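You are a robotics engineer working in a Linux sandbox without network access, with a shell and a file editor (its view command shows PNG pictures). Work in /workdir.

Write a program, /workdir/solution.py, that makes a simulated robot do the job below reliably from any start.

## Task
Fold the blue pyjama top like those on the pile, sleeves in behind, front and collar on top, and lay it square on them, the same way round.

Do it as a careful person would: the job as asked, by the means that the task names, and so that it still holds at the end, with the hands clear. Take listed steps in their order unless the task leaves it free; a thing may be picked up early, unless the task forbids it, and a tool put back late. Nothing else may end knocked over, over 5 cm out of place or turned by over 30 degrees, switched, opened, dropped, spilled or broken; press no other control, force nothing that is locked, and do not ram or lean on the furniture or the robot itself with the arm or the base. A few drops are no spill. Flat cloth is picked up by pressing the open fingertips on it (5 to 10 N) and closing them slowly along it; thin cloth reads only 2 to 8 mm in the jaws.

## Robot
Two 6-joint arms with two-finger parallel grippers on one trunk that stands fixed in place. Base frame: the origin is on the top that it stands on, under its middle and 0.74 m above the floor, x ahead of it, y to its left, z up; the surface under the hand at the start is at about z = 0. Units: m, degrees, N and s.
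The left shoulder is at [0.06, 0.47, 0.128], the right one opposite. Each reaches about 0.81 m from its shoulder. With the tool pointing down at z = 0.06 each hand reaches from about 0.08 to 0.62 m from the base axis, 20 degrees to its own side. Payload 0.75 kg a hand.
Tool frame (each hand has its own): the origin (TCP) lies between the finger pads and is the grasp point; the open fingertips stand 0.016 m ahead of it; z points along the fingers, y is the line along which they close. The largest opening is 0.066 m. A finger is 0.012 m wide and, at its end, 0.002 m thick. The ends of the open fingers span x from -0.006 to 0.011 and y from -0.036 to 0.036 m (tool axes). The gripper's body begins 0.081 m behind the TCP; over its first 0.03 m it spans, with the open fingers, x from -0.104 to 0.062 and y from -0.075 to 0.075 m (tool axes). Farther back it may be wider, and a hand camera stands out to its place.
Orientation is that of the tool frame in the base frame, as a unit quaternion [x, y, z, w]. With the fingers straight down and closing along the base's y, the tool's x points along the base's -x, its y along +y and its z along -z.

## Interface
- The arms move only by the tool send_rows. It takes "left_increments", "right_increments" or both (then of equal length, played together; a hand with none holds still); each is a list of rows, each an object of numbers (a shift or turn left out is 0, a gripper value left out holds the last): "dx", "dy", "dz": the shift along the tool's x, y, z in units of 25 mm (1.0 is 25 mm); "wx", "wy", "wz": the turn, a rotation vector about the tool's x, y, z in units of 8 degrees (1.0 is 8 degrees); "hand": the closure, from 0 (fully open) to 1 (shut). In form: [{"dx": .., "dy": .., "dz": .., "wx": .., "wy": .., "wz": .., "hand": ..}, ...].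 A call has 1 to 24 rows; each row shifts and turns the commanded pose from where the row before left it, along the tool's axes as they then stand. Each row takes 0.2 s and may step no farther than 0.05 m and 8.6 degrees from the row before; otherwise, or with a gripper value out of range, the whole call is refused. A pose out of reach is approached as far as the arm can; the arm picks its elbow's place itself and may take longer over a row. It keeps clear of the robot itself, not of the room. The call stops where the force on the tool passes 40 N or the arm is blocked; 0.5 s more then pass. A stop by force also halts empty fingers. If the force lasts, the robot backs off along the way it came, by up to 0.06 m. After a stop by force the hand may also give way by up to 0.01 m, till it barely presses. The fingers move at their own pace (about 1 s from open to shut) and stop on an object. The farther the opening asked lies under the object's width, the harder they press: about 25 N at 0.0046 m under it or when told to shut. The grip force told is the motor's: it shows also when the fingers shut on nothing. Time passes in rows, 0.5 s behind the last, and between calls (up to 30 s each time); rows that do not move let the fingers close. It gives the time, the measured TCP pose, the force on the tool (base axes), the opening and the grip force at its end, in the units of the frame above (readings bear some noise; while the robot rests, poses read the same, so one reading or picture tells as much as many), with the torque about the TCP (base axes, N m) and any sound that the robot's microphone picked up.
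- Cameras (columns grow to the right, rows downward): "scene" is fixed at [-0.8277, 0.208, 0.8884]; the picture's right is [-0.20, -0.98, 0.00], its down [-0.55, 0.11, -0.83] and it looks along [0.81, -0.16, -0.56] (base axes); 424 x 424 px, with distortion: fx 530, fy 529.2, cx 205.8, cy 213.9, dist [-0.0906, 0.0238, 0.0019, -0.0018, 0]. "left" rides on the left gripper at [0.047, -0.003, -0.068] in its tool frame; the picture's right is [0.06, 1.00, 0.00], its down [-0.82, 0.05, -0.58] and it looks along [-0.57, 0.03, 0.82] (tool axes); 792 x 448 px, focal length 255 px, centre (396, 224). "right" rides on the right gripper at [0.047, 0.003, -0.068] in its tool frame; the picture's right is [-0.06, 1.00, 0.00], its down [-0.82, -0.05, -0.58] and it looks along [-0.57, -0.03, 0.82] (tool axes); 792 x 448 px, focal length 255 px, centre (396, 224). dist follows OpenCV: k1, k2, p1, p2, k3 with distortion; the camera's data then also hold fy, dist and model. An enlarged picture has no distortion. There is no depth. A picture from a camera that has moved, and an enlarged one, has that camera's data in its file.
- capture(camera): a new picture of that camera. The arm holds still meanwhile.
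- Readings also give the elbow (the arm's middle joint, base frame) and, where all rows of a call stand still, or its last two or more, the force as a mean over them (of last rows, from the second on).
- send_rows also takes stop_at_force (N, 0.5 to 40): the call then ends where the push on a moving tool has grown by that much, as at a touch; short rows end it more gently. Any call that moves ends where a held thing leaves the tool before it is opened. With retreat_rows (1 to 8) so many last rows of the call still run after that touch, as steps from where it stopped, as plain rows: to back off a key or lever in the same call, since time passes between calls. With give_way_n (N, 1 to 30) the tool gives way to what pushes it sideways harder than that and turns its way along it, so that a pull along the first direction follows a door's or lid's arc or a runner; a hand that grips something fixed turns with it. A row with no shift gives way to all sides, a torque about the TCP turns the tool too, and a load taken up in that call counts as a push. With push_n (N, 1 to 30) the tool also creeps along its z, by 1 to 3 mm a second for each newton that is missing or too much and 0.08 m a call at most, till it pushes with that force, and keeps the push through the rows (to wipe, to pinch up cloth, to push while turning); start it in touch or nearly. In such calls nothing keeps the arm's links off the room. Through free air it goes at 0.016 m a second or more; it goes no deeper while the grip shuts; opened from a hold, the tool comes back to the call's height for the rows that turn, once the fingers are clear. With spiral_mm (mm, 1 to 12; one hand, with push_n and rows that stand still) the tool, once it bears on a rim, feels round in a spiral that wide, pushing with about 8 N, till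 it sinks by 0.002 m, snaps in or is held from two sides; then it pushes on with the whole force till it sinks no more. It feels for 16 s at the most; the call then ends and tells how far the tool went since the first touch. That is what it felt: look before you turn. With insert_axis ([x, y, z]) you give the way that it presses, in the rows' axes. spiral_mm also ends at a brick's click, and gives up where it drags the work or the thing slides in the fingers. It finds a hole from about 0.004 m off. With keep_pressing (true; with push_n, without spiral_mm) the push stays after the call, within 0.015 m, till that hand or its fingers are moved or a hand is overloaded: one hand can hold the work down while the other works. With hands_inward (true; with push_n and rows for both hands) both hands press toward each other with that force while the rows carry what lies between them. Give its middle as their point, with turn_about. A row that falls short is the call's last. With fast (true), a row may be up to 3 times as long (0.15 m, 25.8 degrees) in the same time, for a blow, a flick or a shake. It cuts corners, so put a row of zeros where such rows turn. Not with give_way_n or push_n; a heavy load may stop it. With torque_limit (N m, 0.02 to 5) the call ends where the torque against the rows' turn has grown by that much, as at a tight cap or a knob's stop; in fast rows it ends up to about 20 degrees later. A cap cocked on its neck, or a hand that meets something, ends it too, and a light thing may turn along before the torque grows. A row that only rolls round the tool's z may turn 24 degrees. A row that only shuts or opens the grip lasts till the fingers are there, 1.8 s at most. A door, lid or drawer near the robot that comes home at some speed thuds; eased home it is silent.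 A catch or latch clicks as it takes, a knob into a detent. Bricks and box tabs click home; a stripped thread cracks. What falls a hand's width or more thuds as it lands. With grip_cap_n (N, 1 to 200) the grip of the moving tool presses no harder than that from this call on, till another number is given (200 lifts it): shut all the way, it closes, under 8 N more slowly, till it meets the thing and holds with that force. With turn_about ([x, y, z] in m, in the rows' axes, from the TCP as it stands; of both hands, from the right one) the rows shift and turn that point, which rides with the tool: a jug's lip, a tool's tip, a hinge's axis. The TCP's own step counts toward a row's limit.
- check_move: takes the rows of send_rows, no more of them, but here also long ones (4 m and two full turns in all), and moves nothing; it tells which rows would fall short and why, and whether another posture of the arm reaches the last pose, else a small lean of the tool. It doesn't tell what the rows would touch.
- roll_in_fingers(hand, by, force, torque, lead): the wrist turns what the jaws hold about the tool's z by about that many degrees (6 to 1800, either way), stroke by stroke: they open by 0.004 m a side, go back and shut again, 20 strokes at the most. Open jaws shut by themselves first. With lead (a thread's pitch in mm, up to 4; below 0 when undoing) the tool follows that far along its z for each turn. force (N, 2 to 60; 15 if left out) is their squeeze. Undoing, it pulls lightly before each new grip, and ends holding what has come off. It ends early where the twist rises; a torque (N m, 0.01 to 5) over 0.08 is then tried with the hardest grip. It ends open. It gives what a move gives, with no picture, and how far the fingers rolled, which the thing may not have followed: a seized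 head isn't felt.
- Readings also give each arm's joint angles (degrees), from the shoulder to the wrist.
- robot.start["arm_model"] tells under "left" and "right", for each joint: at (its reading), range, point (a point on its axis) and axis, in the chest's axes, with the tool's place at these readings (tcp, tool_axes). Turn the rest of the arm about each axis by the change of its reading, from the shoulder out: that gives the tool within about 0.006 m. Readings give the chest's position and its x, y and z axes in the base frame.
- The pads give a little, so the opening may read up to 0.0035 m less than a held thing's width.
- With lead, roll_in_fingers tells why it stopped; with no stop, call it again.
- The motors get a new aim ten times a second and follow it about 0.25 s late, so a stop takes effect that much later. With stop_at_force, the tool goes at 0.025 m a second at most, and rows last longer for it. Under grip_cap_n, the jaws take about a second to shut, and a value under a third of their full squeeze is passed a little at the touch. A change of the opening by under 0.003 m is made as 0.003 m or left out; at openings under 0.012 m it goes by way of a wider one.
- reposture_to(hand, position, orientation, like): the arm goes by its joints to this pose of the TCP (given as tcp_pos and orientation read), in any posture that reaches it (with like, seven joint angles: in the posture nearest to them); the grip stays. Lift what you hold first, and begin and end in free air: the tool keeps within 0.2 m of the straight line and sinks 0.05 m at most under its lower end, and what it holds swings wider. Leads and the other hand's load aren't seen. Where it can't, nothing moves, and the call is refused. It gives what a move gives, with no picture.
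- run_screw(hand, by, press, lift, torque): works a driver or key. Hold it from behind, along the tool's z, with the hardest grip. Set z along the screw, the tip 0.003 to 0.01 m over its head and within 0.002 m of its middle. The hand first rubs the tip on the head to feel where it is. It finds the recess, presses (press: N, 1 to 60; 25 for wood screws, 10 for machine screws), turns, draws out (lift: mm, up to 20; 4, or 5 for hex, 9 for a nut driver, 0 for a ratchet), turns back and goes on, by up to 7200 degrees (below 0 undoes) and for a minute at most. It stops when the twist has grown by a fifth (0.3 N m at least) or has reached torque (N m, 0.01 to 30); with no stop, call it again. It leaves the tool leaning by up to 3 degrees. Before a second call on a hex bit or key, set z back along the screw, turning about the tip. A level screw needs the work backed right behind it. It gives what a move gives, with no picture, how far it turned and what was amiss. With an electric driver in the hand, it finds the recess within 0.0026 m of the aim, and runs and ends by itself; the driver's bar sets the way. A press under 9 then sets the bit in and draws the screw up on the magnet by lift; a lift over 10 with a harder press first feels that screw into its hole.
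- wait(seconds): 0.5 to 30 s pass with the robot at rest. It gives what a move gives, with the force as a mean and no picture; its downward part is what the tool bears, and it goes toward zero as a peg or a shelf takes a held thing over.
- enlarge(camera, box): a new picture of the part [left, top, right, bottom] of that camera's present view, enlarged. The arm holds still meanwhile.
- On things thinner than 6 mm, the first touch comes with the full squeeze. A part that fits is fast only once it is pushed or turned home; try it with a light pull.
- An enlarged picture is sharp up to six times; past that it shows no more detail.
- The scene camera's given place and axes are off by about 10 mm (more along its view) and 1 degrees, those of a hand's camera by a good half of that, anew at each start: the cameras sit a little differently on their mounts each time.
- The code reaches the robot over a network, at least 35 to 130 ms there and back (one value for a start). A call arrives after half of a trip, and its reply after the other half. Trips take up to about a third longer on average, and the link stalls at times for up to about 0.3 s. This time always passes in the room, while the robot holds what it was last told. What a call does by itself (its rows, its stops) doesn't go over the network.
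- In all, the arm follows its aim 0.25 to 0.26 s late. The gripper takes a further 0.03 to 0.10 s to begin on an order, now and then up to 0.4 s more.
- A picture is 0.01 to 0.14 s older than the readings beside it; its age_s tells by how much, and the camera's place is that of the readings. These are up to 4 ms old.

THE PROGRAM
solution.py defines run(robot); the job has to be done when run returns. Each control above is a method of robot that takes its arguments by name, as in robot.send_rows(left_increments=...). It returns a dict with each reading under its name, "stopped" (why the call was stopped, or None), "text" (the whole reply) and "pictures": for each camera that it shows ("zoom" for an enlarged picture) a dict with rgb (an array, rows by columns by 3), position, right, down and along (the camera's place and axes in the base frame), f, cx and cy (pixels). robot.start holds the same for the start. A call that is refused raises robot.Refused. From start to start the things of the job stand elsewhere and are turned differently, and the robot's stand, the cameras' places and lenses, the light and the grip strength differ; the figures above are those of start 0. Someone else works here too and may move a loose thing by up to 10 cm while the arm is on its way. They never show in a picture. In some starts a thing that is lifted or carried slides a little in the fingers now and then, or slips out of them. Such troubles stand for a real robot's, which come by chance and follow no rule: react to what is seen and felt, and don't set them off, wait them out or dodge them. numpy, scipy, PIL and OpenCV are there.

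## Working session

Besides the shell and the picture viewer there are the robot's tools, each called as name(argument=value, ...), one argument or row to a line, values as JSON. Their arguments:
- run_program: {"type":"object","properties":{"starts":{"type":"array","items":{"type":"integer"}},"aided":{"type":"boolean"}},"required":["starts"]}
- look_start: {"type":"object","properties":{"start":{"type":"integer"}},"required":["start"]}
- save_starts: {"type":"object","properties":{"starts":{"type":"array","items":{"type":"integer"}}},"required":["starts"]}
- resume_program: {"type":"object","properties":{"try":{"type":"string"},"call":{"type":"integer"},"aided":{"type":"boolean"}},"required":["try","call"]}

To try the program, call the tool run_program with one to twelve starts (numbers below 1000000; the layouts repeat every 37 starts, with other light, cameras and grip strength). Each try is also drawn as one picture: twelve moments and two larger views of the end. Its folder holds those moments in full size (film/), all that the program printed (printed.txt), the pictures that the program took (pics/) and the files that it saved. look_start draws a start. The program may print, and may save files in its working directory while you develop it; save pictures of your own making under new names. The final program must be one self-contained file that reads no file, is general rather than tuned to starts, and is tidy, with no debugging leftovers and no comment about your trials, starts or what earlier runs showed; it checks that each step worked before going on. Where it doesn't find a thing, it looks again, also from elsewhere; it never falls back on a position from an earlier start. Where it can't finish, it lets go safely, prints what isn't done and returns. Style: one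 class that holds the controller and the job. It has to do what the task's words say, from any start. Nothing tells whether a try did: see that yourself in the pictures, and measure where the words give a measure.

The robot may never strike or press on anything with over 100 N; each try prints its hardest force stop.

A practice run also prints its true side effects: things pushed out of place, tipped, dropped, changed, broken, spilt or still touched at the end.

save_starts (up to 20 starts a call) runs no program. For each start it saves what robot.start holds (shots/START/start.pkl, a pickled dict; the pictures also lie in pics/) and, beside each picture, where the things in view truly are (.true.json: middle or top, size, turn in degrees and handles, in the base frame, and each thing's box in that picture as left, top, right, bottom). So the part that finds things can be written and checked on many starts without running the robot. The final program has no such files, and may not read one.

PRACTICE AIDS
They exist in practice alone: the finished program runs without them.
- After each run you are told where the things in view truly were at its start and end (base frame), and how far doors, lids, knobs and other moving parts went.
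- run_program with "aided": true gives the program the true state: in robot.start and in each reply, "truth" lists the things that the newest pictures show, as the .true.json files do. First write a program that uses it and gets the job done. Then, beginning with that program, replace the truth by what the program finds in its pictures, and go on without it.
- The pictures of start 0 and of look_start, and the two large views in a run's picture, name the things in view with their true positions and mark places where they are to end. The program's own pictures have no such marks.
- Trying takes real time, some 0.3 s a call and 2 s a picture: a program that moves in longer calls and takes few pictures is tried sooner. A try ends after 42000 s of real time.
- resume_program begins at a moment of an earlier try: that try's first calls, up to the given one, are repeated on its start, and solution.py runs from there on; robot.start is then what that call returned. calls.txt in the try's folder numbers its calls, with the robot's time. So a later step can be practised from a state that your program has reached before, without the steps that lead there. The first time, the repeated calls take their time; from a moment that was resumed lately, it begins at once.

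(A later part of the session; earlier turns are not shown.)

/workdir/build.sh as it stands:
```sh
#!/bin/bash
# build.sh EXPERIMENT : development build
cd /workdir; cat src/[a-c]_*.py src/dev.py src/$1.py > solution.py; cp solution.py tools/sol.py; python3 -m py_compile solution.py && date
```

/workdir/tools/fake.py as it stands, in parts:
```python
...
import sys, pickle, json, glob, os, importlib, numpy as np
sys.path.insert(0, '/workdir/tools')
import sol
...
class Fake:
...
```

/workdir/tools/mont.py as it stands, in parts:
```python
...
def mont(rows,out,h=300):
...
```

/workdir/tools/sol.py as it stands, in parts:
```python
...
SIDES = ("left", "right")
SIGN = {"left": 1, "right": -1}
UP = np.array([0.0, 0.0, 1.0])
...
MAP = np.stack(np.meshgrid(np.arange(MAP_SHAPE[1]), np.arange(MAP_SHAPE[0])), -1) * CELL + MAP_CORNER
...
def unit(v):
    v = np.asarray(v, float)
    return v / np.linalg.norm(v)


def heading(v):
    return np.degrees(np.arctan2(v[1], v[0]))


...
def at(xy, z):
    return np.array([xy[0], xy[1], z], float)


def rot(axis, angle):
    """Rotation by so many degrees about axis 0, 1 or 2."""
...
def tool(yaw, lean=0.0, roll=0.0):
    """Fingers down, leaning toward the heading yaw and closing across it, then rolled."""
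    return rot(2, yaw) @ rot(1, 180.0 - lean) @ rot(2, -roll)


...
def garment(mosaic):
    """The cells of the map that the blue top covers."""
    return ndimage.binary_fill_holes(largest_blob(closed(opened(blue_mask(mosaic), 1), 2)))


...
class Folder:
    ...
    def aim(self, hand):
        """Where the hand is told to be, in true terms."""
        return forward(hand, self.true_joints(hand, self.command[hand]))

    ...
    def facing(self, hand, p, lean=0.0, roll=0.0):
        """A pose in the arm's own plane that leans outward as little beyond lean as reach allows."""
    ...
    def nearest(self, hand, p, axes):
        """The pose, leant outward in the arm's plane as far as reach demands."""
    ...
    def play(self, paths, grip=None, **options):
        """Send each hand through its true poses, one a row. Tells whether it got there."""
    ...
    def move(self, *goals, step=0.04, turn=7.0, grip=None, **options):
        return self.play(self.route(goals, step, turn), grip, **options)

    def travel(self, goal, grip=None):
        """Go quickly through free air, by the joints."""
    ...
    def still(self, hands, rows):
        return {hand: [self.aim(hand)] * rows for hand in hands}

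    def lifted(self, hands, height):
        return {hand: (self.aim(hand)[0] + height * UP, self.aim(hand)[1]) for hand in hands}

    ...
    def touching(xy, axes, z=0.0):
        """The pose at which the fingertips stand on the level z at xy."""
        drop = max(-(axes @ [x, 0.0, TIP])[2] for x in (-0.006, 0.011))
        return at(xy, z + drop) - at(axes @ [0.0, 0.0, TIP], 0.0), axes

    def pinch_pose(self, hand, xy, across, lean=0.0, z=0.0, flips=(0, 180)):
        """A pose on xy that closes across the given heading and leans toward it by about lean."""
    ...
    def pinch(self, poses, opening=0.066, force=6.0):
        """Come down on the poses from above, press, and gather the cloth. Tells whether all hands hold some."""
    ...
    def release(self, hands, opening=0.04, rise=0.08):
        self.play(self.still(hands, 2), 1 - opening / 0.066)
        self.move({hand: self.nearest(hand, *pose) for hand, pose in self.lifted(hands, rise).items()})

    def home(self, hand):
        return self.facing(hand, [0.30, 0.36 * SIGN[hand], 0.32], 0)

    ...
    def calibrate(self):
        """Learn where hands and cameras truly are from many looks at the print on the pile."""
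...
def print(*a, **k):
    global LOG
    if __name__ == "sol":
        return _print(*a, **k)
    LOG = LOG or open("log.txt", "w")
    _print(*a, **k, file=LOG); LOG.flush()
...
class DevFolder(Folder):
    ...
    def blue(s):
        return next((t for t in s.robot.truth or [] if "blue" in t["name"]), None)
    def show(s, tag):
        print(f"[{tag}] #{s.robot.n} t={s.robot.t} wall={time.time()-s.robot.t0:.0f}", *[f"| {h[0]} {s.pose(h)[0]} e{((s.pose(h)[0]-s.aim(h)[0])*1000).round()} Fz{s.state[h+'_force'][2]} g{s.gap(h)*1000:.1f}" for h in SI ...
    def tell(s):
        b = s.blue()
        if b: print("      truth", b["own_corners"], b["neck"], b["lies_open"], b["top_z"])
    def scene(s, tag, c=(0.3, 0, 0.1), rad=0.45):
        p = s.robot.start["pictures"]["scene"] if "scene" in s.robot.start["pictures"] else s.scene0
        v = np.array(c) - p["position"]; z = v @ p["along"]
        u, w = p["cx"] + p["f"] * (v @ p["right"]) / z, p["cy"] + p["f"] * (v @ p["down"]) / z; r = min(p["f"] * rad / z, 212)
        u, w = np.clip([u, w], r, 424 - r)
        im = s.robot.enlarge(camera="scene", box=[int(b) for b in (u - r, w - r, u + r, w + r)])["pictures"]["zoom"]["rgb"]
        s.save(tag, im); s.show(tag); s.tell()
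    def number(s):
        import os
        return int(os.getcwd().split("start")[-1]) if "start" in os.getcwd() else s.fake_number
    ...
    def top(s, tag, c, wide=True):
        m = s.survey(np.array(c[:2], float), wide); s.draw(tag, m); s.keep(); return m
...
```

```bash
cd /workdir && cat tools/mont.py && for s in 13 3 11 16 32 6 25 23 7 30 50 21; do echo "$s: $(ls runs/010_start$s/ | grep '^s.*jpg' | tr '\n' ' ')"; done; cat runs/010_start11/log.txt | cut -c1-220
```

```text
import sys,glob,cv2,numpy as np
def mont(rows,out,h=300):
    R=[]
    for row in rows:
        ims=[]
        for f in row:
            im=cv2.imread(f) if isinstance(f,str) else f
            im=cv2.resize(im,(int(im.shape[1]*h/im.shape[0]),h),interpolation=cv2.INTER_AREA)
            if isinstance(f,str): cv2.putText(im,f.split('/')[1].split('start')[-1]+':'+f.split('/')[-1][:-4],(3,14),0,0.45,(0,0,255),1)
            ims.append(im)
        if ims: R.append(np.hstack(ims))
    W=max(r.shape[1] for r in R)
    cv2.imwrite(out,np.vstack([np.pad(r,((0,0),(0,W-r.shape[1]),(0,0))) for r in R]))
if __name__=="__main__":
    run,pat,h=sys.argv[1],sys.argv[2],int(sys.argv[3])
    ds=[f'runs/{run}_start{s}' for s in sys.argv[4:]] or sorted(glob.glob(f'runs/{run}_start*'))
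    mont([sorted(glob.glob(f'{d}/{pat}')) for d in ds],'v/m.png',h)
13: s078_heap.jpg s092_L.jpg s097_hang.jpg s107_G.jpg s113_hang2.jpg s124_F.jpg s125_F.jpg s137_T1.jpg s149_T3.jpg s161_U.jpg s162_U.jpg s169_under.jpg s172_sling.jpg s183_end.jpg s184_end.jpg 
3: s078_heap.jpg s092_L.jpg s097_hang.jpg s106_G.jpg s112_hang2.jpg s123_F.jpg s124_F.jpg s136_T1.jpg s148_T2.jpg s160_T3.jpg s172_U.jpg s173_U.jpg s178_sling.jpg s188_end.jpg s189_end.jpg 
11: s078_heap.jpg s092_L.jpg s097_hang.jpg s107_G.jpg s113_hang2.jpg s123_F.jpg s124_F.jpg s136_T1.jpg s148_T2.jpg s160_T3.jpg s172_U.jpg s173_U.jpg s180_under.jpg s183_sling.jpg s194_end.jpg s195_end.jpg 
16: s079_heap.jpg s094_L.jpg s099_hang.jpg s108_G.jpg s114_hang2.jpg s124_F.jpg s125_F.jpg s137_T1.jpg s149_T3.jpg s161_U.jpg s162_U.jpg s167_sling.jpg s177_end.jpg s178_end.jpg 
32: s079_heap.jpg s094_L.jpg s100_hang.jpg s110_G.jpg s115_hang2.jpg s125_F.jpg s126_F.jpg s138_T1.jpg s150_T2.jpg s162_T3.jpg s174_U.jpg s175_U.jpg s180_sling.jpg s190_end.jpg s191_end.jpg 
6: s079_heap.jpg s094_L.jpg s100_hang.jpg s109_G.jpg s114_hang2.jpg s124_F.jpg s125_F.jpg s137_T1.jpg s149_T2.jpg s161_T3.jpg s173_U.jpg s174_U.jpg s181_under.jpg s184_sling.jpg s195_end.jpg s196_end.jpg 
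25: s079_heap.jpg s093_L.jpg s100_hang.jpg s109_G.jpg s114_hang2.jpg s124_F.jpg s125_F.jpg s137_T1.jpg s149_T2.jpg s161_T3.jpg s173_U.jpg s174_U.jpg s181_under.jpg s184_sling.jpg s195_end.jpg s196_end.jpg 
23: s079_heap.jpg s093_L.jpg s099_hang.jpg s108_G.jpg 
7: s078_heap.jpg s093_L.jpg s103_hang.jpg s112_F.jpg s113_F.jpg 
30: s078_heap.jpg s092_L.jpg s098_hang.jpg s107_F.jpg s108_F.jpg 
50: s078_heap.jpg s092_L.jpg s097_hang.jpg s106_G.jpg s112_hang2.jpg s122_F.jpg s123_F.jpg s135_T1.jpg s147_U.jpg s148_U.jpg s153_sling.jpg s163_end.jpg s164_end.jpg 
21: s078_heap.jpg s092_L.jpg 
[cal] #72 t=62.6 wall=91 | l [0.329 0.522 0.356] e[-1.  4. -4.] Fz0.4 g65.9 | r [ 0.304 -0.359  0.314] e[ 4.  1. -6.] Fz2.9 g65.9
g2 scoop [ 0.297  0.446 77.236]
[heap] #78 t=68.8 wall=100 | l [0.242 0.412 0.342] e[ 3. -1.  1.] Fz3.0 g65.9 | r [ 0.24  -0.089  0.389] e[ 1. -4.  6.] Fz-8.7 g65.9
      truth [[0.217, 0.0, 0.004], [0.195, 0.209, 0.002], [0.245, 0.109, 0.001], [0.26, 0.097, 0.001]] [0.167, 0.123, 0.002] 0.16 0.102
[cuffs True] #81 t=81.1 wall=532 | l [0.197 0.2   0.019] e[1. 2. 8.] Fz12.6 g6.6 | r [0.222 0.016 0.022] e[ 7.  5. 10.] Fz9.2 g4.7
[L] #92 t=99.1 wall=963 | l [0.337 0.321 0.37 ] e[ 4. -2. -1.] Fz4.4 g65.5 | r [ 0.331 -0.081  0.281] e[-2.  1. -0.] Fz-5.1 g65.5
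      truth [[0.389, -0.346, 0.002], [0.395, 0.352, 0.003], [0.386, 0.165, 0.002], [0.362, -0.157, 0.01]] [0.331, 0.005, 0.006] 0.57 0.041
[hem True] #95 t=109.7 wall=1209 | l [0.313 0.123 0.021] e[ 6. -2.  9.] Fz8.7 g2.7 | r [ 0.307 -0.113  0.02 ] e[ 7.  3. 10.] Fz9.4 g4.3
[hang] #97 t=114.2 wall=1328 | l [0.394 0.122 0.622] e[-6.  3.  2.] Fz-8.8 g2.7 | r [ 0.399 -0.126  0.623] e[-1. -7.  3.] Fz-2.8 g3.9
      truth [[0.426, -0.079, 0.152], [0.441, 0.087, 0.131], [0.454, 0.097, 0.278], [0.439, -0.07, 0.297]] [0.411, -0.038, 0.245] 0.14 0.633
[G] #107 t=129.4 wall=1551 | l [0.337 0.32  0.369] e[ 4. -3. -3.] Fz4.6 g65.5 | r [ 0.338 -0.085  0.289] e[ 5. -2.  7.] Fz0.9 g65.9
      truth [[0.359, -0.091, 0.005], [0.356, 0.108, 0.002], [0.268, 0.13, 0.012], [0.283, -0.136, 0.008]] [0.255, -0.021, 0.002] 0.57 0.042
[shoulders True] #110 t=140.6 wall=1863 | l [0.232 0.081 0.022] e[ 6. -1.  9.] Fz9.0 g7.4 | r [ 0.245 -0.122  0.025] e[ 7.  2. 10.] Fz9.9 g5.1
[hang2] #113 t=146.3 wall=2069 | l [0.166 0.1   0.459] e[-4. -0. -1.] Fz-8.8 g3.5 | r [ 0.17  -0.104  0.462] e[ 0. -4.  2.] Fz-2.5 g4.3
      truth [[0.152, -0.042, 0.327], [0.128, 0.078, 0.283], [0.144, 0.087, 0.427], [0.167, -0.056, 0.427]] [0.157, 0.0, 0.41] 0.11 0.475
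[F] #123 t=161.5 wall=2273 | l [0.338 0.323 0.369] e[ 5. -0. -2.] Fz4.8 g65.5 | r [ 0.335 -0.085  0.284] e[ 2. -3.  3.] Fz-7.1 g65.5
      truth [[0.377, -0.049, 0.01], [0.319, 0.094, 0.01], [0.445, 0.091, 0.024], [0.468, -0.051, 0.018]] [0.455, 0.002, 0.006] 0.48 0.053
[F] #124 t=161.5 wall=2274 | l [0.338 0.323 0.369] e[ 5. -0. -2.] Fz4.8 g65.5 | r [ 0.335 -0.085  0.284] e[ 2. -3.  3.] Fz-7.1 g65.5
      truth [[0.377, -0.049, 0.01], [0.319, 0.094, 0.01], [0.445, 0.091, 0.024], [0.468, -0.051, 0.018]] [0.455, 0.002, 0.006] 0.48 0.053
tuck shoulders 0.443 {'left': np.float64(0.13200000000000012), 'right': np.float64(0.10599999999999998)}
[tuck shoulders True] #127 t=172.2 wall=2444 | l [0.445 0.118 0.022] e[ 2. -1. 11.] Fz8.7 g2.0 | r [ 0.335 -0.085  0.284] e[ 2. -3.  3.] Fz-2.5 g65.5
[T1] #136 t=182.8 wall=2577 | l [0.335 0.318 0.367] e[ 2. -6. -4.] Fz4.7 g65.9 | r [ 0.333 -0.084  0.285] e[ 1. -2.  4.] Fz-5.8 g65.5
      truth [[0.377, -0.049, 0.01], [0.331, 0.089, 0.01], [0.445, 0.053, 0.023], [0.468, -0.052, 0.018]] [0.457, 0.0, 0.006] 0.45 0.053
tuck hem 0.18399999999999997 {'left': np.float64(0.13000000000000012), 'right': np.float64(0.118)}
[tuck hem False] #139 t=194.0 wall=2746 | l [0.187 0.119 0.021] e[3. 1. 9.] Fz8.1 g1.2 | r [ 0.19  -0.104  0.02 ] e[ 6. -0. 10.] Fz10.6 g3.5
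[T2] #148 t=204.7 wall=2842 | l [0.334 0.322 0.367] e[ 1. -1. -4.] Fz5.0 g65.9 | r [ 0.333 -0.089  0.285] e[ 1. -6.  4.] Fz-4.3 g65.5
      truth [[0.37, -0.049, 0.01], [0.314, 0.087, 0.011], [0.439, 0.069, 0.02], [0.461, -0.056, 0.017]] [0.451, -0.001, 0.006] 0.43 0.053
tuck middle 0.354 {'left': np.float64(0.134), 'right': np.float64(0.118)}
[tuck middle True] #151 t=219.7 wall=3191 | l [0.354 0.121 0.021] e[ 0.  0. 10.] Fz8.1 g3.5 | r [ 0.362 -0.099  0.02 ] e[ 7.  2. 13.] Fz10.4 g2.3
[T3] #160 t=234.8 wall=3532 | l [0.331 0.324 0.367] e[-2.  1. -5.] Fz4.3 g65.9 | r [ 0.337 -0.087  0.286] e[ 4. -5.  5.] Fz-6.1 g65.9
      truth [[0.368, -0.043, 0.009], [0.319, 0.057, 0.016], [0.436, 0.065, 0.022], [0.456, -0.056, 0.017]] [0.45, -0.002, 0.006] 0.39 0.052
[hem2 False] #163 t=246.1 wall=3729 | l [0.182 0.081 0.021] e[4. 1. 9.] Fz10.0 g0.0 | r [ 0.184 -0.077  0.021] e[ 6.  1. 11.] Fz9.6 g4.7
[U] #172 t=259.3 wall=3929 | l [0.421 0.322 0.338] e[ 2.  3. -3.] Fz4.5 g65.9 | r [ 0.42  -0.125  0.291] e[ 2. -1.  2.] Fz0.8 g65.9
      truth [[0.372, -0.053, 0.009], [0.322, 0.039, 0.013], [0.435, 0.069, 0.018], [0.46, -0.06, 0.017]] [0.449, -0.004, 0.006] 0.24 0.057
[U] #173 t=259.3 wall=3930 | l [0.421 0.322 0.338] e[ 2.  3. -3.] Fz4.5 g65.9 | r [ 0.42  -0.125  0.291] e[ 2. -1.  2.] Fz0.8 g65.9
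      truth [[0.372, -0.053, 0.009], [0.322, 0.039, 0.013], [0.435, 0.069, 0.018], [0.46, -0.06, 0.017]] [0.449, -0.004, 0.006] 0.24 0.057
[above] #175 t=263.2 wall=3933 | l [0.462 0.109 0.059] e[-0.  3.  8.] Fz2.1 g65.9 | r [ 0.467 -0.132  0.059] e[ 5. -2.  8.] Fz2.5 g65.9
   #176 send_rows ['stop_at_force']: stopped in row 1 (left hand): the force on the tool changed by as much as was asked; the commanded pose now lies on the row's line, as far along as the tool got
[touch] #176 t=265.1 wall=3934 | l [0.462 0.109 0.039] e[0. 0. 0.] Fz1.1 g65.1 | r [ 0.467 -0.132  0.038] e[0. 0. 0.] Fz0.9 g65.5
   #177 send_rows ['stop_at_force']: stopped in row 1 (left hand): the force on the tool changed by as much as was asked; the commanded pose now lies on the row's line, as far along as the tool got
[touch left] #177 t=266.3 wall=3935 | l [0.462 0.109 0.039] e[0. 0. 0.] Fz3.0 g65.5 | r [ 0.467 -0.132  0.038] e[-0.  0.  0.] Fz0.3 g65.9
   #178 send_rows ['stop_at_force']: stopped in row 1 (right hand): the force on the tool changed by as much as was asked; the commanded pose now lies on the row's line, as far along as the tool got
[touch right] #178 t=267.6 wall=3936 | l [0.462 0.109 0.039] e[ 0. -0.  0.] Fz0.9 g65.9 | r [ 0.467 -0.132  0.038] e[0. 0. 0.] Fz2.7 g65.5
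{'left': np.float64(-0.003015841419381192), 'right': np.float64(-0.0038259022208100334)}
[under] #180 t=269.3 wall=3962 | l [0.463 0.054 0.041] e[1. 2. 5.] Fz2.3 g65.9 | r [ 0.462 -0.078  0.041] e[ 0. -2.  5.] Fz3.2 g65.9
      truth [[0.372, -0.052, 0.009], [0.322, 0.04, 0.012], [0.437, 0.058, 0.022], [0.46, -0.052, 0.021]] [0.448, -0.005, 0.006] 0.23 0.061
[scooped] #181 t=271.9 wall=4009 | l [0.463 0.053 0.041] e[1. 2. 5.] Fz1.6 g7.4 | r [ 0.462 -0.076  0.04 ] e[-0. -1.  5.] Fz1.5 g9.0
[sling] #183 t=274.5 wall=4059 | l [0.405 0.064 0.253] e[  3.   0. -17.] Fz-4.0 g7.4 | r [ 0.405 -0.062  0.251] e[  3.   1. -19.] Fz-4.9 g9.0
      truth [[0.36, -0.064, 0.157], [0.348, 0.034, 0.115], [0.373, 0.063, 0.249], [0.408, -0.034, 0.219]] [0.41, 0.006, 0.169] 0.14 0.268
[end] #194 t=289.9 wall=4236 | l [0.316 0.322 0.37 ] e[ 1. -1. -2.] Fz5.5 g65.9 | r [ 0.312 -0.084  0.288] e[-3. -2.  7.] Fz-5.8 g65.9
      truth [[0.272, -0.068, 0.01], [0.284, 0.04, 0.013], [0.2, 0.111, 0.02], [0.228, -0.06, 0.029]] [0.215, -0.013, 0.033] 0.17 0.073
[end] #195 t=289.9 wall=4236 | l [0.316 0.322 0.37 ] e[ 1. -1. -2.] Fz5.5 g65.9 | r [ 0.312 -0.084  0.288] e[-3. -2.  7.] Fz-5.8 g65.9
      truth [[0.272, -0.068, 0.01], [0.284, 0.04, 0.013], [0.2, 0.111, 0.02], [0.228, -0.06, 0.029]] [0.215, -0.013, 0.033] 0.17 0.073
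```

```bash
cd /workdir && python3 - <<'E'
import sys,glob; sys.path.insert(0,'tools')
from mont import mont
def pick(s,tags):
    out=[]
    for t in tags:
        fs=sorted(glob.glob(f'runs/010_start{s}/s*_{t}.jpg'))
        if fs: out.append(fs[0])
    return out
mont([pick(s,['L','hang','G','hang2','F']) for s in (13,11,50,32)],'v/m.png',300)
mont([pick(s,['L','hang','G','hang2','F']) for s in (25,3,16,6)],'v/m2.png',300)
E
```

```text
(no output)
```

View /workdir/v/m.png

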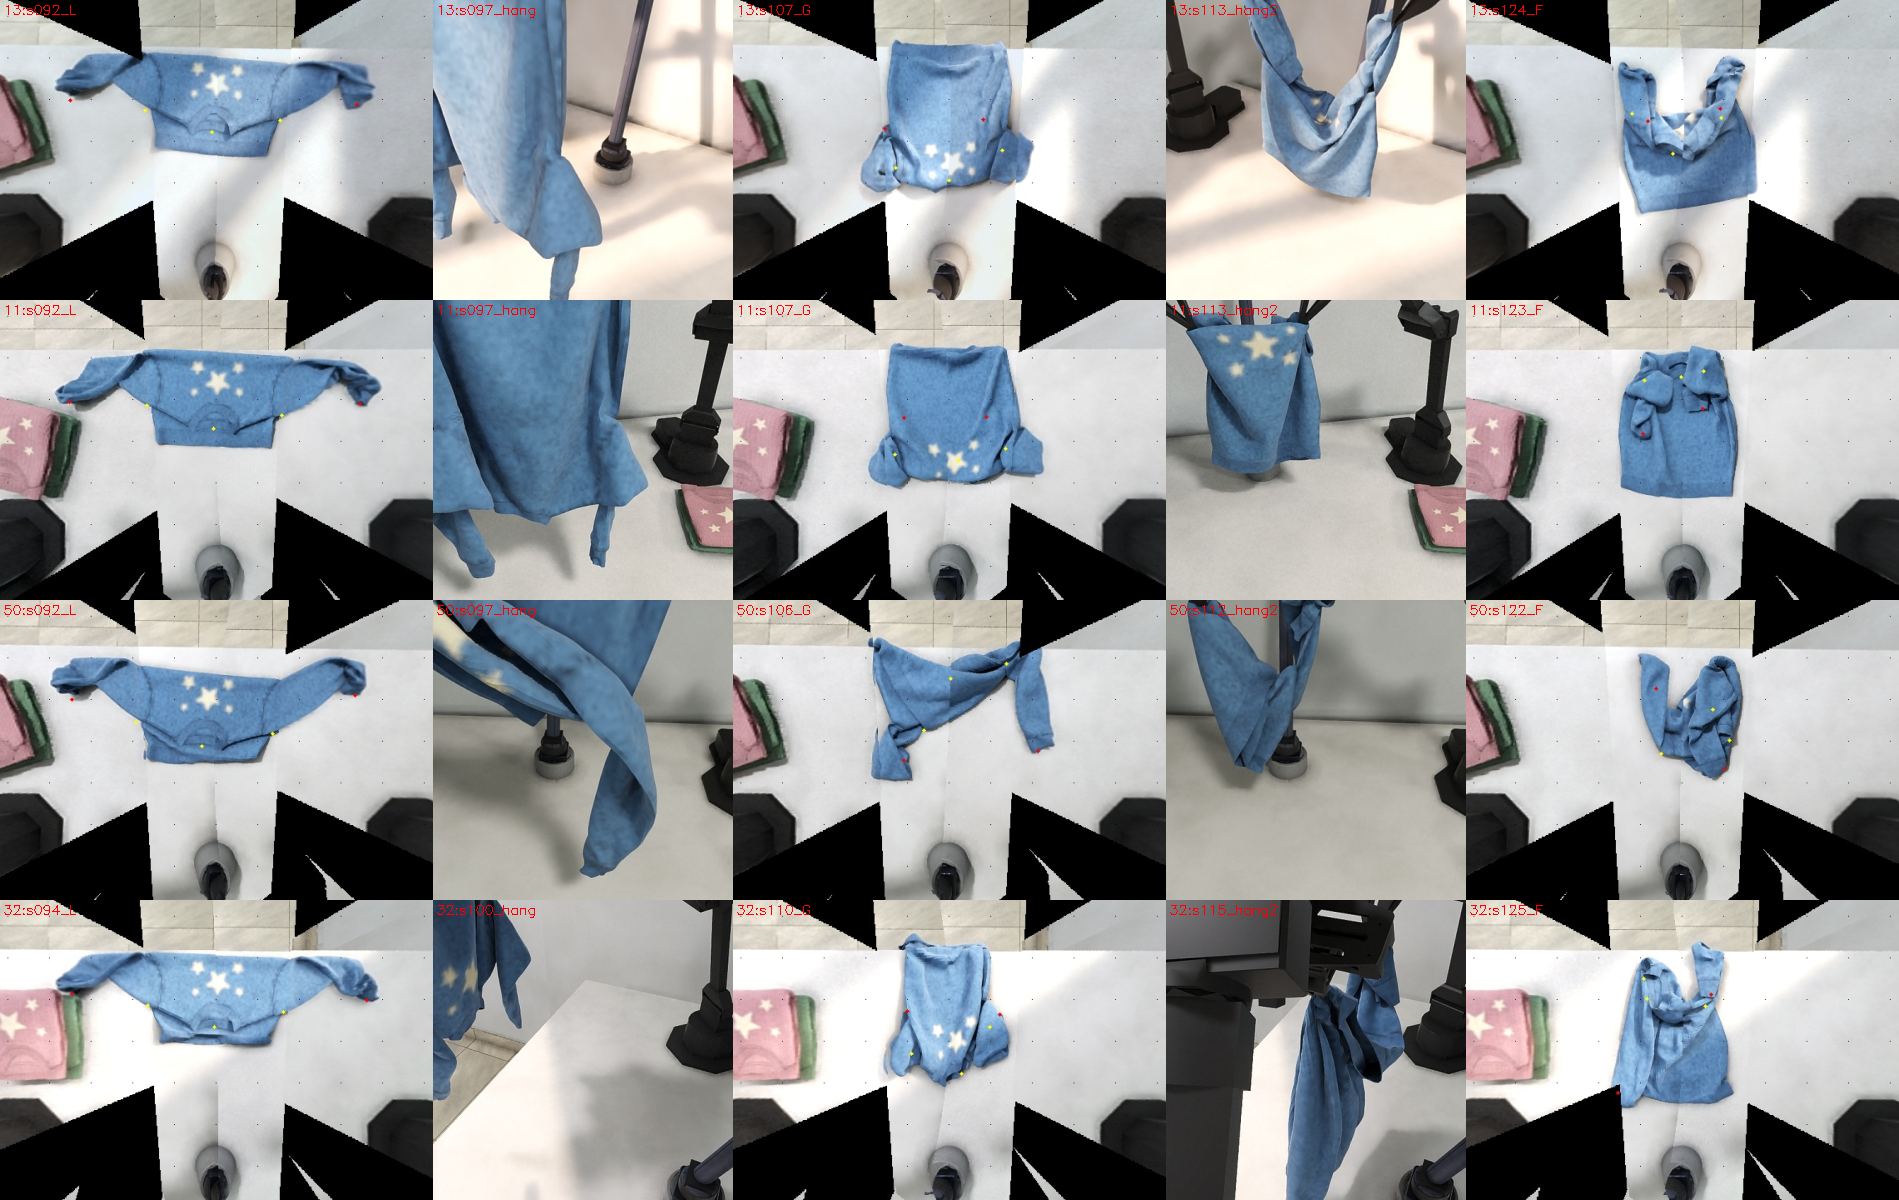

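View /workdir/v/m2.png

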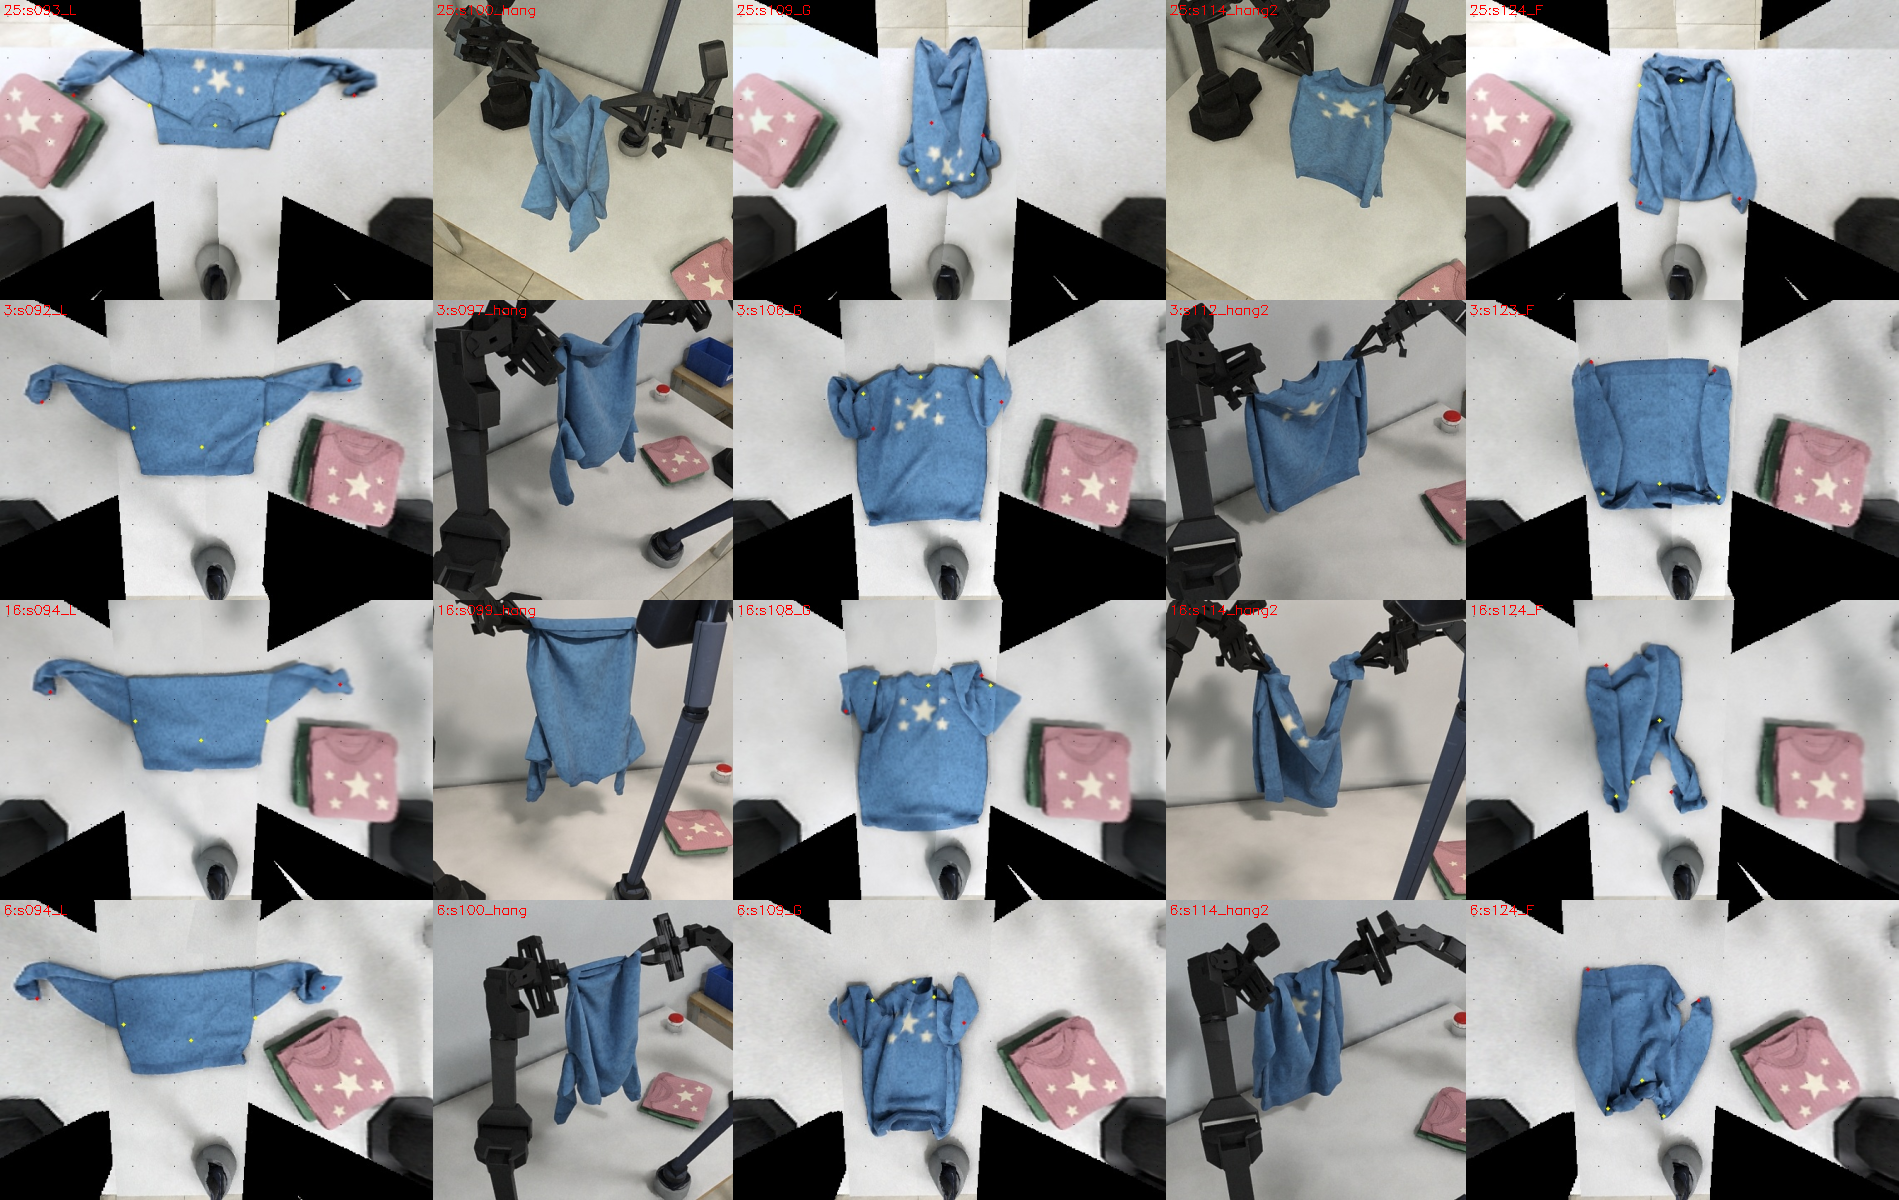

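```bash
cd /workdir && python3 - <<'E'
import sys,glob; sys.path.insert(0,'tools')
from mont import mont
import cv2
def pick(s,tags):
    out=[]
    for t in tags:
        fs=sorted(glob.glob(f'runs/010_start{s}/s*_{t}.jpg'))
        for f in fs[:1]:
            im=cv2.imread(f)
            if im.shape[1]==520: im=im[:, 110:410].copy(); 
            cv2.putText(im,f"{s} {t}",(3,14 if im.shape[1]==300 else 40),0,0.5 if im.shape[1]==300 else 1.2,(0,0,255),1)
            out.append(im)
    return out
mont([pick(s,['F','T1','T2','T3','U','sling','end']) for s in (3,11,25)]+[pick(7,['L','hang','F'])+pick(30,['L','hang','F'])],'v/m.png',310)
E
```

```text
(no output)
```

View /workdir/v/m.png

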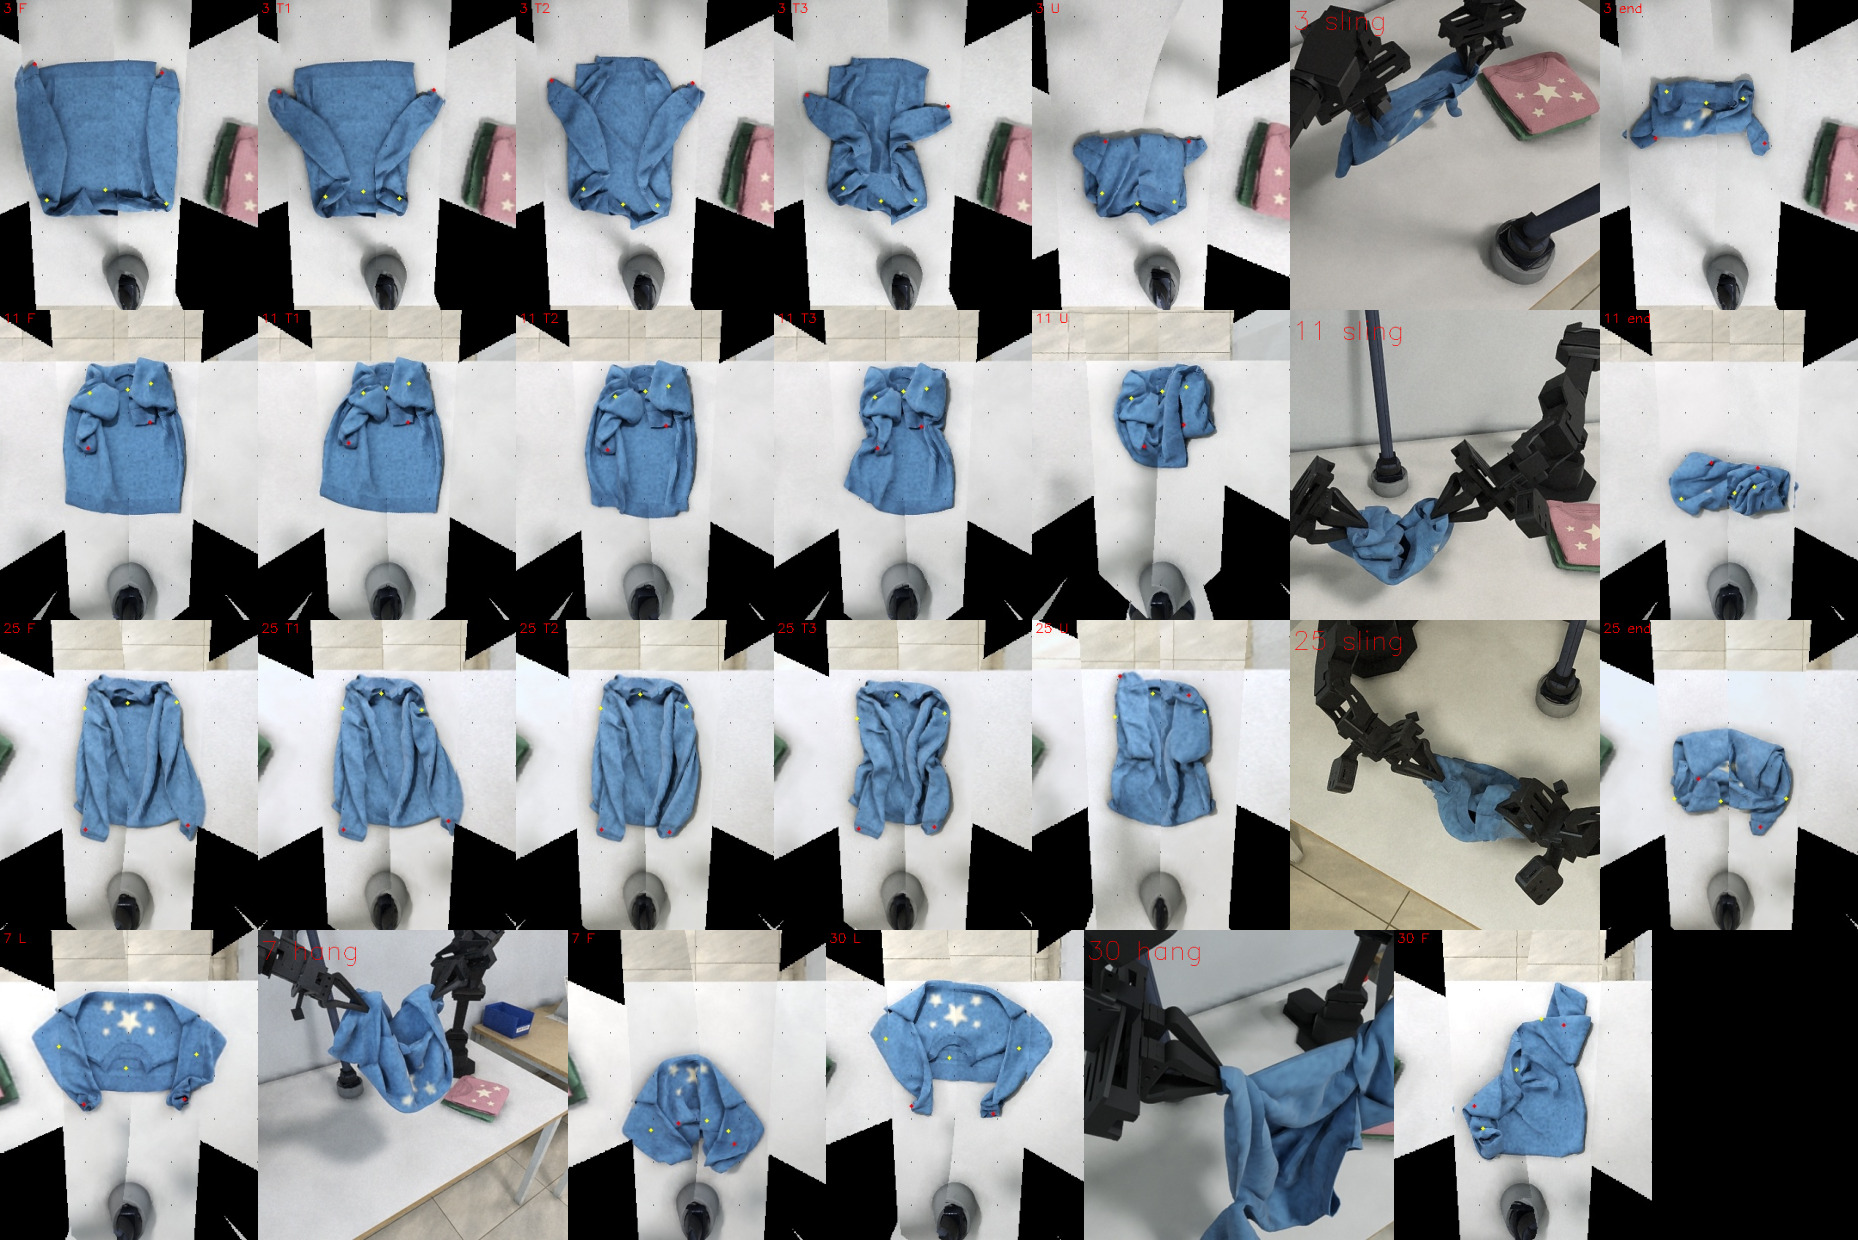

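```bash
cd /workdir
cat > src/e8.py <<'E'
PLAN = {11: dict(al=(0.03, 0.01), turn=0, zig=1), 13: dict(al=(0.06, 0.03), turn=90, zig=1), 7: dict(al=None, turn=90, zig=1), 32: dict(al=(0.025, 0.0), turn=90, zig=0),
        30: dict(al=(0.04, 0.02), turn=90, zig=1, tilt=0.04), 25: dict(al=(0.04, 0.02), turn=0, zig=1, far=0.12, op=0.03), 15: dict(al=(0.04, 0.02), turn=45, zig=1, op=0.06, F=9),
        3: dict(al=(0.04, 0.02), turn=0, zig=1, tilt=0.04), 16: dict(al=(0.04, 0.02), turn=90, zig=1, op=0.03), 6: dict(al=(0.09, 0.03), turn=90, zig=1, beta=0),
        23: dict(al=(0.04, 0.02), turn=90, zig=2, beta=45), 19: dict(al=None, turn=0, zig=0)}
def experiment(f):
    V = PLAN[f.number()]
    f.calibrate(); f.show("cal"); print(V, f.pile)
    sg = 1 if f.pile[1] > 0 else -1
    y0 = -sg * 0.06
    f.top("heap", f.blue()["centre"], False)
    T = f.blue(); oc = np.array(T["own_corners"]); cs = dict(zip(SIDES, sorted([oc[0], oc[1]], key=lambda p: -p[1])))
    ax = unit((cs["left"] - cs["right"])[:2])
    ok = f.pinch({h: f.pinch_pose(h, cs[h][:2] - SIGN[h] * 0.012 * ax, heading(-SIGN[h] * ax), 20) for h in SIDES}); f.show(f"cuffs {ok}")
    def both(x, z, w, lean=30): return {h: f.facing(h, [x, y0 + SIGN[h] * w, z], lean) for h in SIDES}
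    def inward(h): return -90 * SIGN[h]
    def cells(m): return MAP[garment(m)]
    W = 0.385
    if sg > 0:
        f.move(f.lifted(SIDES, 0.06), both(0.3, 0.25, 0.16), both(0.33, 0.44, 0.3, 50), both(0.25, 0.38, W, 30), step=0.045)
        f.move(both(0.21, 0.29, W, 5), both(0.32, 0.16, W, 10), both(0.42, 0.09, W - 0.01), both(0.40, 0.09, W - 0.12), step=0.04)
    else:
        f.move(f.lifted(SIDES, 0.06), both(0.3, 0.25, 0.16), both(0.38, 0.44, 0.3, 50), both(0.50, 0.40, W, 40), step=0.045)
        f.move(both(0.49, 0.29, W), both(0.37, 0.16, W), both(0.23, 0.09, W - 0.01, 0), both(0.24, 0.09, W - 0.14, 10), step=0.04)
    f.release(SIDES, 0.066)
    def body(tag):
        P = cells(f.top(tag, (0.32, y0), False)); T = f.blue(); sh = np.array(T["own_corners"])[2:, :2]; sh = sh[np.argsort(-sh[:, 1])]
        mid = sh.mean(0); c = P[np.abs(P[:, 1] - mid[1]) < 0.11]
        rows = [c[np.abs(c[:, 1] - y) < 0.0011][:, 0] for y in np.unique(c[:, 1])]; ys = np.unique(c[:, 1])
        lo, hi = np.polyfit(ys, [r.min() for r in rows], 1), np.polyfit(ys, [r.max() for r in rows], 1)
        hem, fold = (lo, hi) if sg > 0 else (hi, lo); u = -sg * unit([1, -fold[0]]); o = np.array([np.polyval(fold, mid[1]), mid[1]]); v = np.array([-u[1], u[0]]) * -sg
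        Q = np.c_[(P - o) @ u, (P - o) @ v]; L = abs(np.polyval(hem, mid[1]) - o[0]); b = Q[(Q[:, 0] > L - 0.035) & (Q[:, 0] < L - 0.015) & (np.abs(Q[:, 1]) < 0.17)][:, 1]
        print(tag, "origin", o, "u", u, "len", round(L, 3), "neck", round((np.array(T["neck"][:2]) - o) @ u, 3), "shoulders", (sh - o) @ u, (sh - o) @ v, "hem v", b.min(), b.max())
        return o, u, v, L, dict(zip(SIDES, sh)), Q
    o, u, v, L, sh, Q = body("L")
    if V["al"]:
        lift, over = V["al"]; shift = 0.205 - 0.052 - np.mean([(sh[h] - o) @ u for h in SIDES]); shift = shift + (L - 0.205); print("shift", shift)
        spots = {}
        for h in SIDES:
            vv = (sh[h] - o) @ v + SIGN[h] * 0.018; col = Q[np.abs(Q[:, 1] - vv) < 0.004][:, 0]
            spots[h] = o + vv * v + (min(col.max(), (sh[h] - o) @ u) - 0.016) * u
        P = {h: f.pinch_pose(h, spots[h], heading(-SIGN[h] * v), 25, 0.0, (0,)) for h in SIDES}
        ok = f.pinch(P, 0.035); f.show(f"tips {ok}")
        def al(du, z): return {h: f.nearest(h, at(spots[h] + du * u + SIGN[h] * 0.004 * v, 0.016 + z), P[h][1]) for h in SIDES}
        f.move(al(0.0, lift), al(shift + over, lift), al(shift + over, min(lift, 0.035)), al(shift, 0.012), step=0.025); f.release(SIDES, 0.035)
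        o, u, v, L, sh, Q = body("A")
    s = sg * v; top = np.mean([(sh[h] - o) @ u for h in SIDES]) + 0.02
    ends = dict(fold=0.018, collar=min(top - 0.008, L - 0.02))
    near, far = ("right", "left") if sg > 0 else ("left", "right"); role = {near: "collar" if sg > 0 else "fold", far: "fold" if sg > 0 else "collar"}
    ahead = heading(-sg * u)
    R = {near: tool(ahead, 32), far: tool(ahead + 180, 14) if V["turn"] else tool(ahead, 0)}
    P = {h: f.touching(o + ends[role[h]] * u + 0.1 * s, R[h]) for h in SIDES}
    ok = f.pinch(P, V.get("op", 0.045), V.get("F", 6.0)); f.show(f"line {ok}")
    turn = sg * V["turn"]; c0 = o + 0.1 * u; c1 = np.array([0.30, sg * V.get("far", 0.0)]) if turn else np.array([c0[0], -sg * 0.04 + sg * V.get("far", 0.0)])
    def pair(c, ang, ds, du, z, tilt=0.0, beta=0.0):
        M = rot(2, ang); uu, ss = M[:2, :2] @ u, M[:2, :2] @ s; B = Rotation.from_rotvec(np.cross(UP, at(ss, 0)) * beta, degrees=True).as_matrix()
        k = np.sqrt(1 - (tilt / (ends["collar"] - ends["fold"])) ** 2)
        return {h: f.nearest(h, at(c + ds * ss + (du + (ends[role[h]] - 0.1) * k + (0.003 if role[h] == "collar" else -0.003)) * uu, z + tilt * (0.5 if role[h] == "fold" else -0.5)), B @ M @ R[h]) for h in SIDES}
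    tilt = V.get("tilt", 0.0); beta = V.get("beta", 25 if turn else 0); Lt = 0.53
    f.move(pair(c0, 0, 0.1, 0, 0.08), pair(c0, 0, 0.08, 0, 0.22), pair((c0 + c1) / 2, turn / 2, 0.03, 0, 0.4, tilt), pair(c1, turn, -0.06, 0.04, Lt + 0.05, tilt), step=0.04)
    f.play(f.still(SIDES, 4)); f.scene("hang", at(c1, 0.3), 0.38)
    if V["zig"] == 1: f.move(pair(c1, turn, -0.06, 0.06, Lt, tilt), pair(c1, turn, 0.09, 0.06, Lt - 0.15, tilt), pair(c1, turn, 0.0, 0.02, 0.29, tilt / 2), step=0.025)
    elif V["zig"] == 2: f.move(pair(c1, turn, 0.06, 0.12, Lt, tilt), pair(c1, turn, 0.06, 0.04, Lt - 0.15, tilt), pair(c1, turn, 0.0, 0.02, 0.29, tilt / 2), step=0.025)
    else: f.move(pair(c1, turn, 0.03, 0.06, Lt, tilt), pair(c1, turn, 0.03, 0.05, 0.33, tilt), step=0.03)
    f.scene("z1", at(c1, 0.15), 0.25)
    f.move(pair(c1, turn, -0.03, 0.0, 0.265), pair(c1, turn, -0.10, 0.0, 0.19), step=0.025); f.scene("z2", at(c1, 0.1), 0.22)
    f.move(pair(c1, turn, -0.06, 0.0, 0.15), pair(c1, turn, 0.04, 0, 0.065, 0, beta), pair(c1, turn, 0.085, 0, 0.035, 0, beta), step=0.025); f.scene("z3", at(c1, 0.05), 0.2)
    f.play(f.still(SIDES, 2), 0.55)
    f.move({h: (f.aim(h)[0] - 0.04 * f.aim(h)[1][:, 2], f.aim(h)[1]) for h in SIDES}, pair(c1, turn, 0.11, 0, 0.16))
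    f.top("end", c1, False); f.scene("end", at(c1, 0.0), 0.18)
E
cat > tools/t8.py <<'E'
import sys,os; sys.path.insert(0,'/workdir/tools')
from fake import *
os.makedirs('/tmp/w',exist_ok=True); os.chdir('/tmp/w')
for k in sol.PLAN:
    r=Fake(k%37); f=sol.DevFolder(r); sol.print=lambda *a,**k:None; f.fake_number=k
    P=[t for t in r.start['truth'] if 'pink' in t['name']][0]
    def cal(): f.pile=np.r_[P['centre'][:2],P['yaw']]; f.travel({h:f.home(h) for h in sol.SIDES})
    f.calibrate=cal
    B=f.blue(); sg=1 if P['centre'][1]>0 else -1
    def top2(tag,c,wide=True):
        f.travel({h:f.home(h) for h in sol.SIDES}); y=c[1]
        if tag=='heap': return
        fold=(0.42 if sg>0 else 0.23)-sg*0.03*(tag=='A'); L=0.235-0.03*(tag=='A'); s=0.12+0.03*(tag=='A')
        B['neck']=[fold-sg*(s+.055),y,0]; B['own_corners']=[[0,0,0],[0,0,0],[fold-sg*s,y+.165,0],[fold-sg*s,y-.165,0]]
        U=(fold-sol.MAP[...,0])*sg; V=abs(sol.MAP[...,1]-y)
        m=np.ones(sol.MAP_SHAPE+(3,),'f4'); m[(U>0)&((U<L)&(V<.145)|(U<s)&(V<.25))]=(.4,.6,.8); return m
    f.top=top2
    try: sol.experiment(f); print(k,'ok',round(r.st['t']),sorted(r.warn)[:2])
    except Exception as e:
        import traceback; print(k,sol.PLAN[k],repr(e),traceback.extract_tb(e.__traceback__)[1].line[:150])
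E
./build.sh e8 && python3 tools/t8.py
```

```text
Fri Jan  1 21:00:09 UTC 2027
11 {'al': (0.03, 0.01), 'turn': 0, 'zig': 1} GiveUp('the left hand cannot reach [ 0.33 -0.1   0.58]') f.move(pair(c0, 0, 0.1, 0, 0.08), pair(c0, 0, 0.08, 0, 0.22), pair((c0 + c1) / 2, turn / 2, 0.03, 0, 0.4, tilt), pair(c1, turn, -0.06, 0.04, Lt + 0.05
13 ok 58 ['left limit t=38 [0.36 0.05 0.59] None', 'left limit t=43 [0.36 0.05 0.59] None']
7 ok 49 ['left limit t=28 [0.36 0.05 0.59] [ 50.  21.  12.  14.  72. -40.]', 'left limit t=33 [0.36 0.05 0.59] [ 50.  21.  12.  14.  72. -40.]']
32 ok 59 ['right limit t=40 [ 0.36 -0.11  0.59] None', 'right limit t=45 [ 0.36 -0.11  0.59] None']
30 ok 58 ['right limit t=44 [ 0.36 -0.13  0.52] None']
25 {'al': (0.04, 0.02), 'turn': 0, 'zig': 1, 'far': 0.12, 'op': 0.03} GiveUp('the right hand cannot reach [0.16 0.17 0.38]') if V["zig"] == 1: f.move(pair(c1, turn, -0.06, 0.06, Lt, tilt), pair(c1, turn, 0.09, 0.06, Lt - 0.15, tilt), pair(c1, turn, 0.0, 0.02, 0.29, tilt / 2)
15 ok 59 []
3 {'al': (0.04, 0.02), 'turn': 0, 'zig': 1, 'tilt': 0.04} GiveUp('the right hand cannot reach [0.46 0.1  0.56]') f.move(pair(c0, 0, 0.1, 0, 0.08), pair(c0, 0, 0.08, 0, 0.22), pair((c0 + c1) / 2, turn / 2, 0.03, 0, 0.4, tilt), pair(c1, turn, -0.06, 0.04, Lt + 0.05
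16 {'al': (0.04, 0.02), 'turn': 90, 'zig': 1, 'op': 0.03} GiveUp('the right hand cannot reach [ 0.43 -0.04  0.04]') ok = f.pinch(P, V.get("op", 0.045), V.get("F", 6.0)); f.show(f"line {ok}")
6 {'al': (0.09, 0.03), 'turn': 90, 'zig': 1, 'beta': 0} GiveUp('the right hand cannot reach [ 0.43 -0.04  0.04]') ok = f.pinch(P, V.get("op", 0.045), V.get("F", 6.0)); f.show(f"line {ok}")
23 {'al': (0.04, 0.02), 'turn': 90, 'zig': 2, 'beta': 45} GiveUp('the right hand cannot reach [ 0.43 -0.04  0.04]') ok = f.pinch(P, V.get("op", 0.045), V.get("F", 6.0)); f.show(f"line {ok}")
19 {'al': None, 'turn': 0, 'zig': 0} GiveUp('the right hand cannot reach [0.4  0.1  0.58]') f.move(pair(c0, 0, 0.1, 0, 0.08), pair(c0, 0, 0.08, 0, 0.22), pair((c0 + c1) / 2, turn / 2, 0.03, 0, 0.4, tilt), pair(c1, turn, -0.06, 0.04, Lt + 0.05
```

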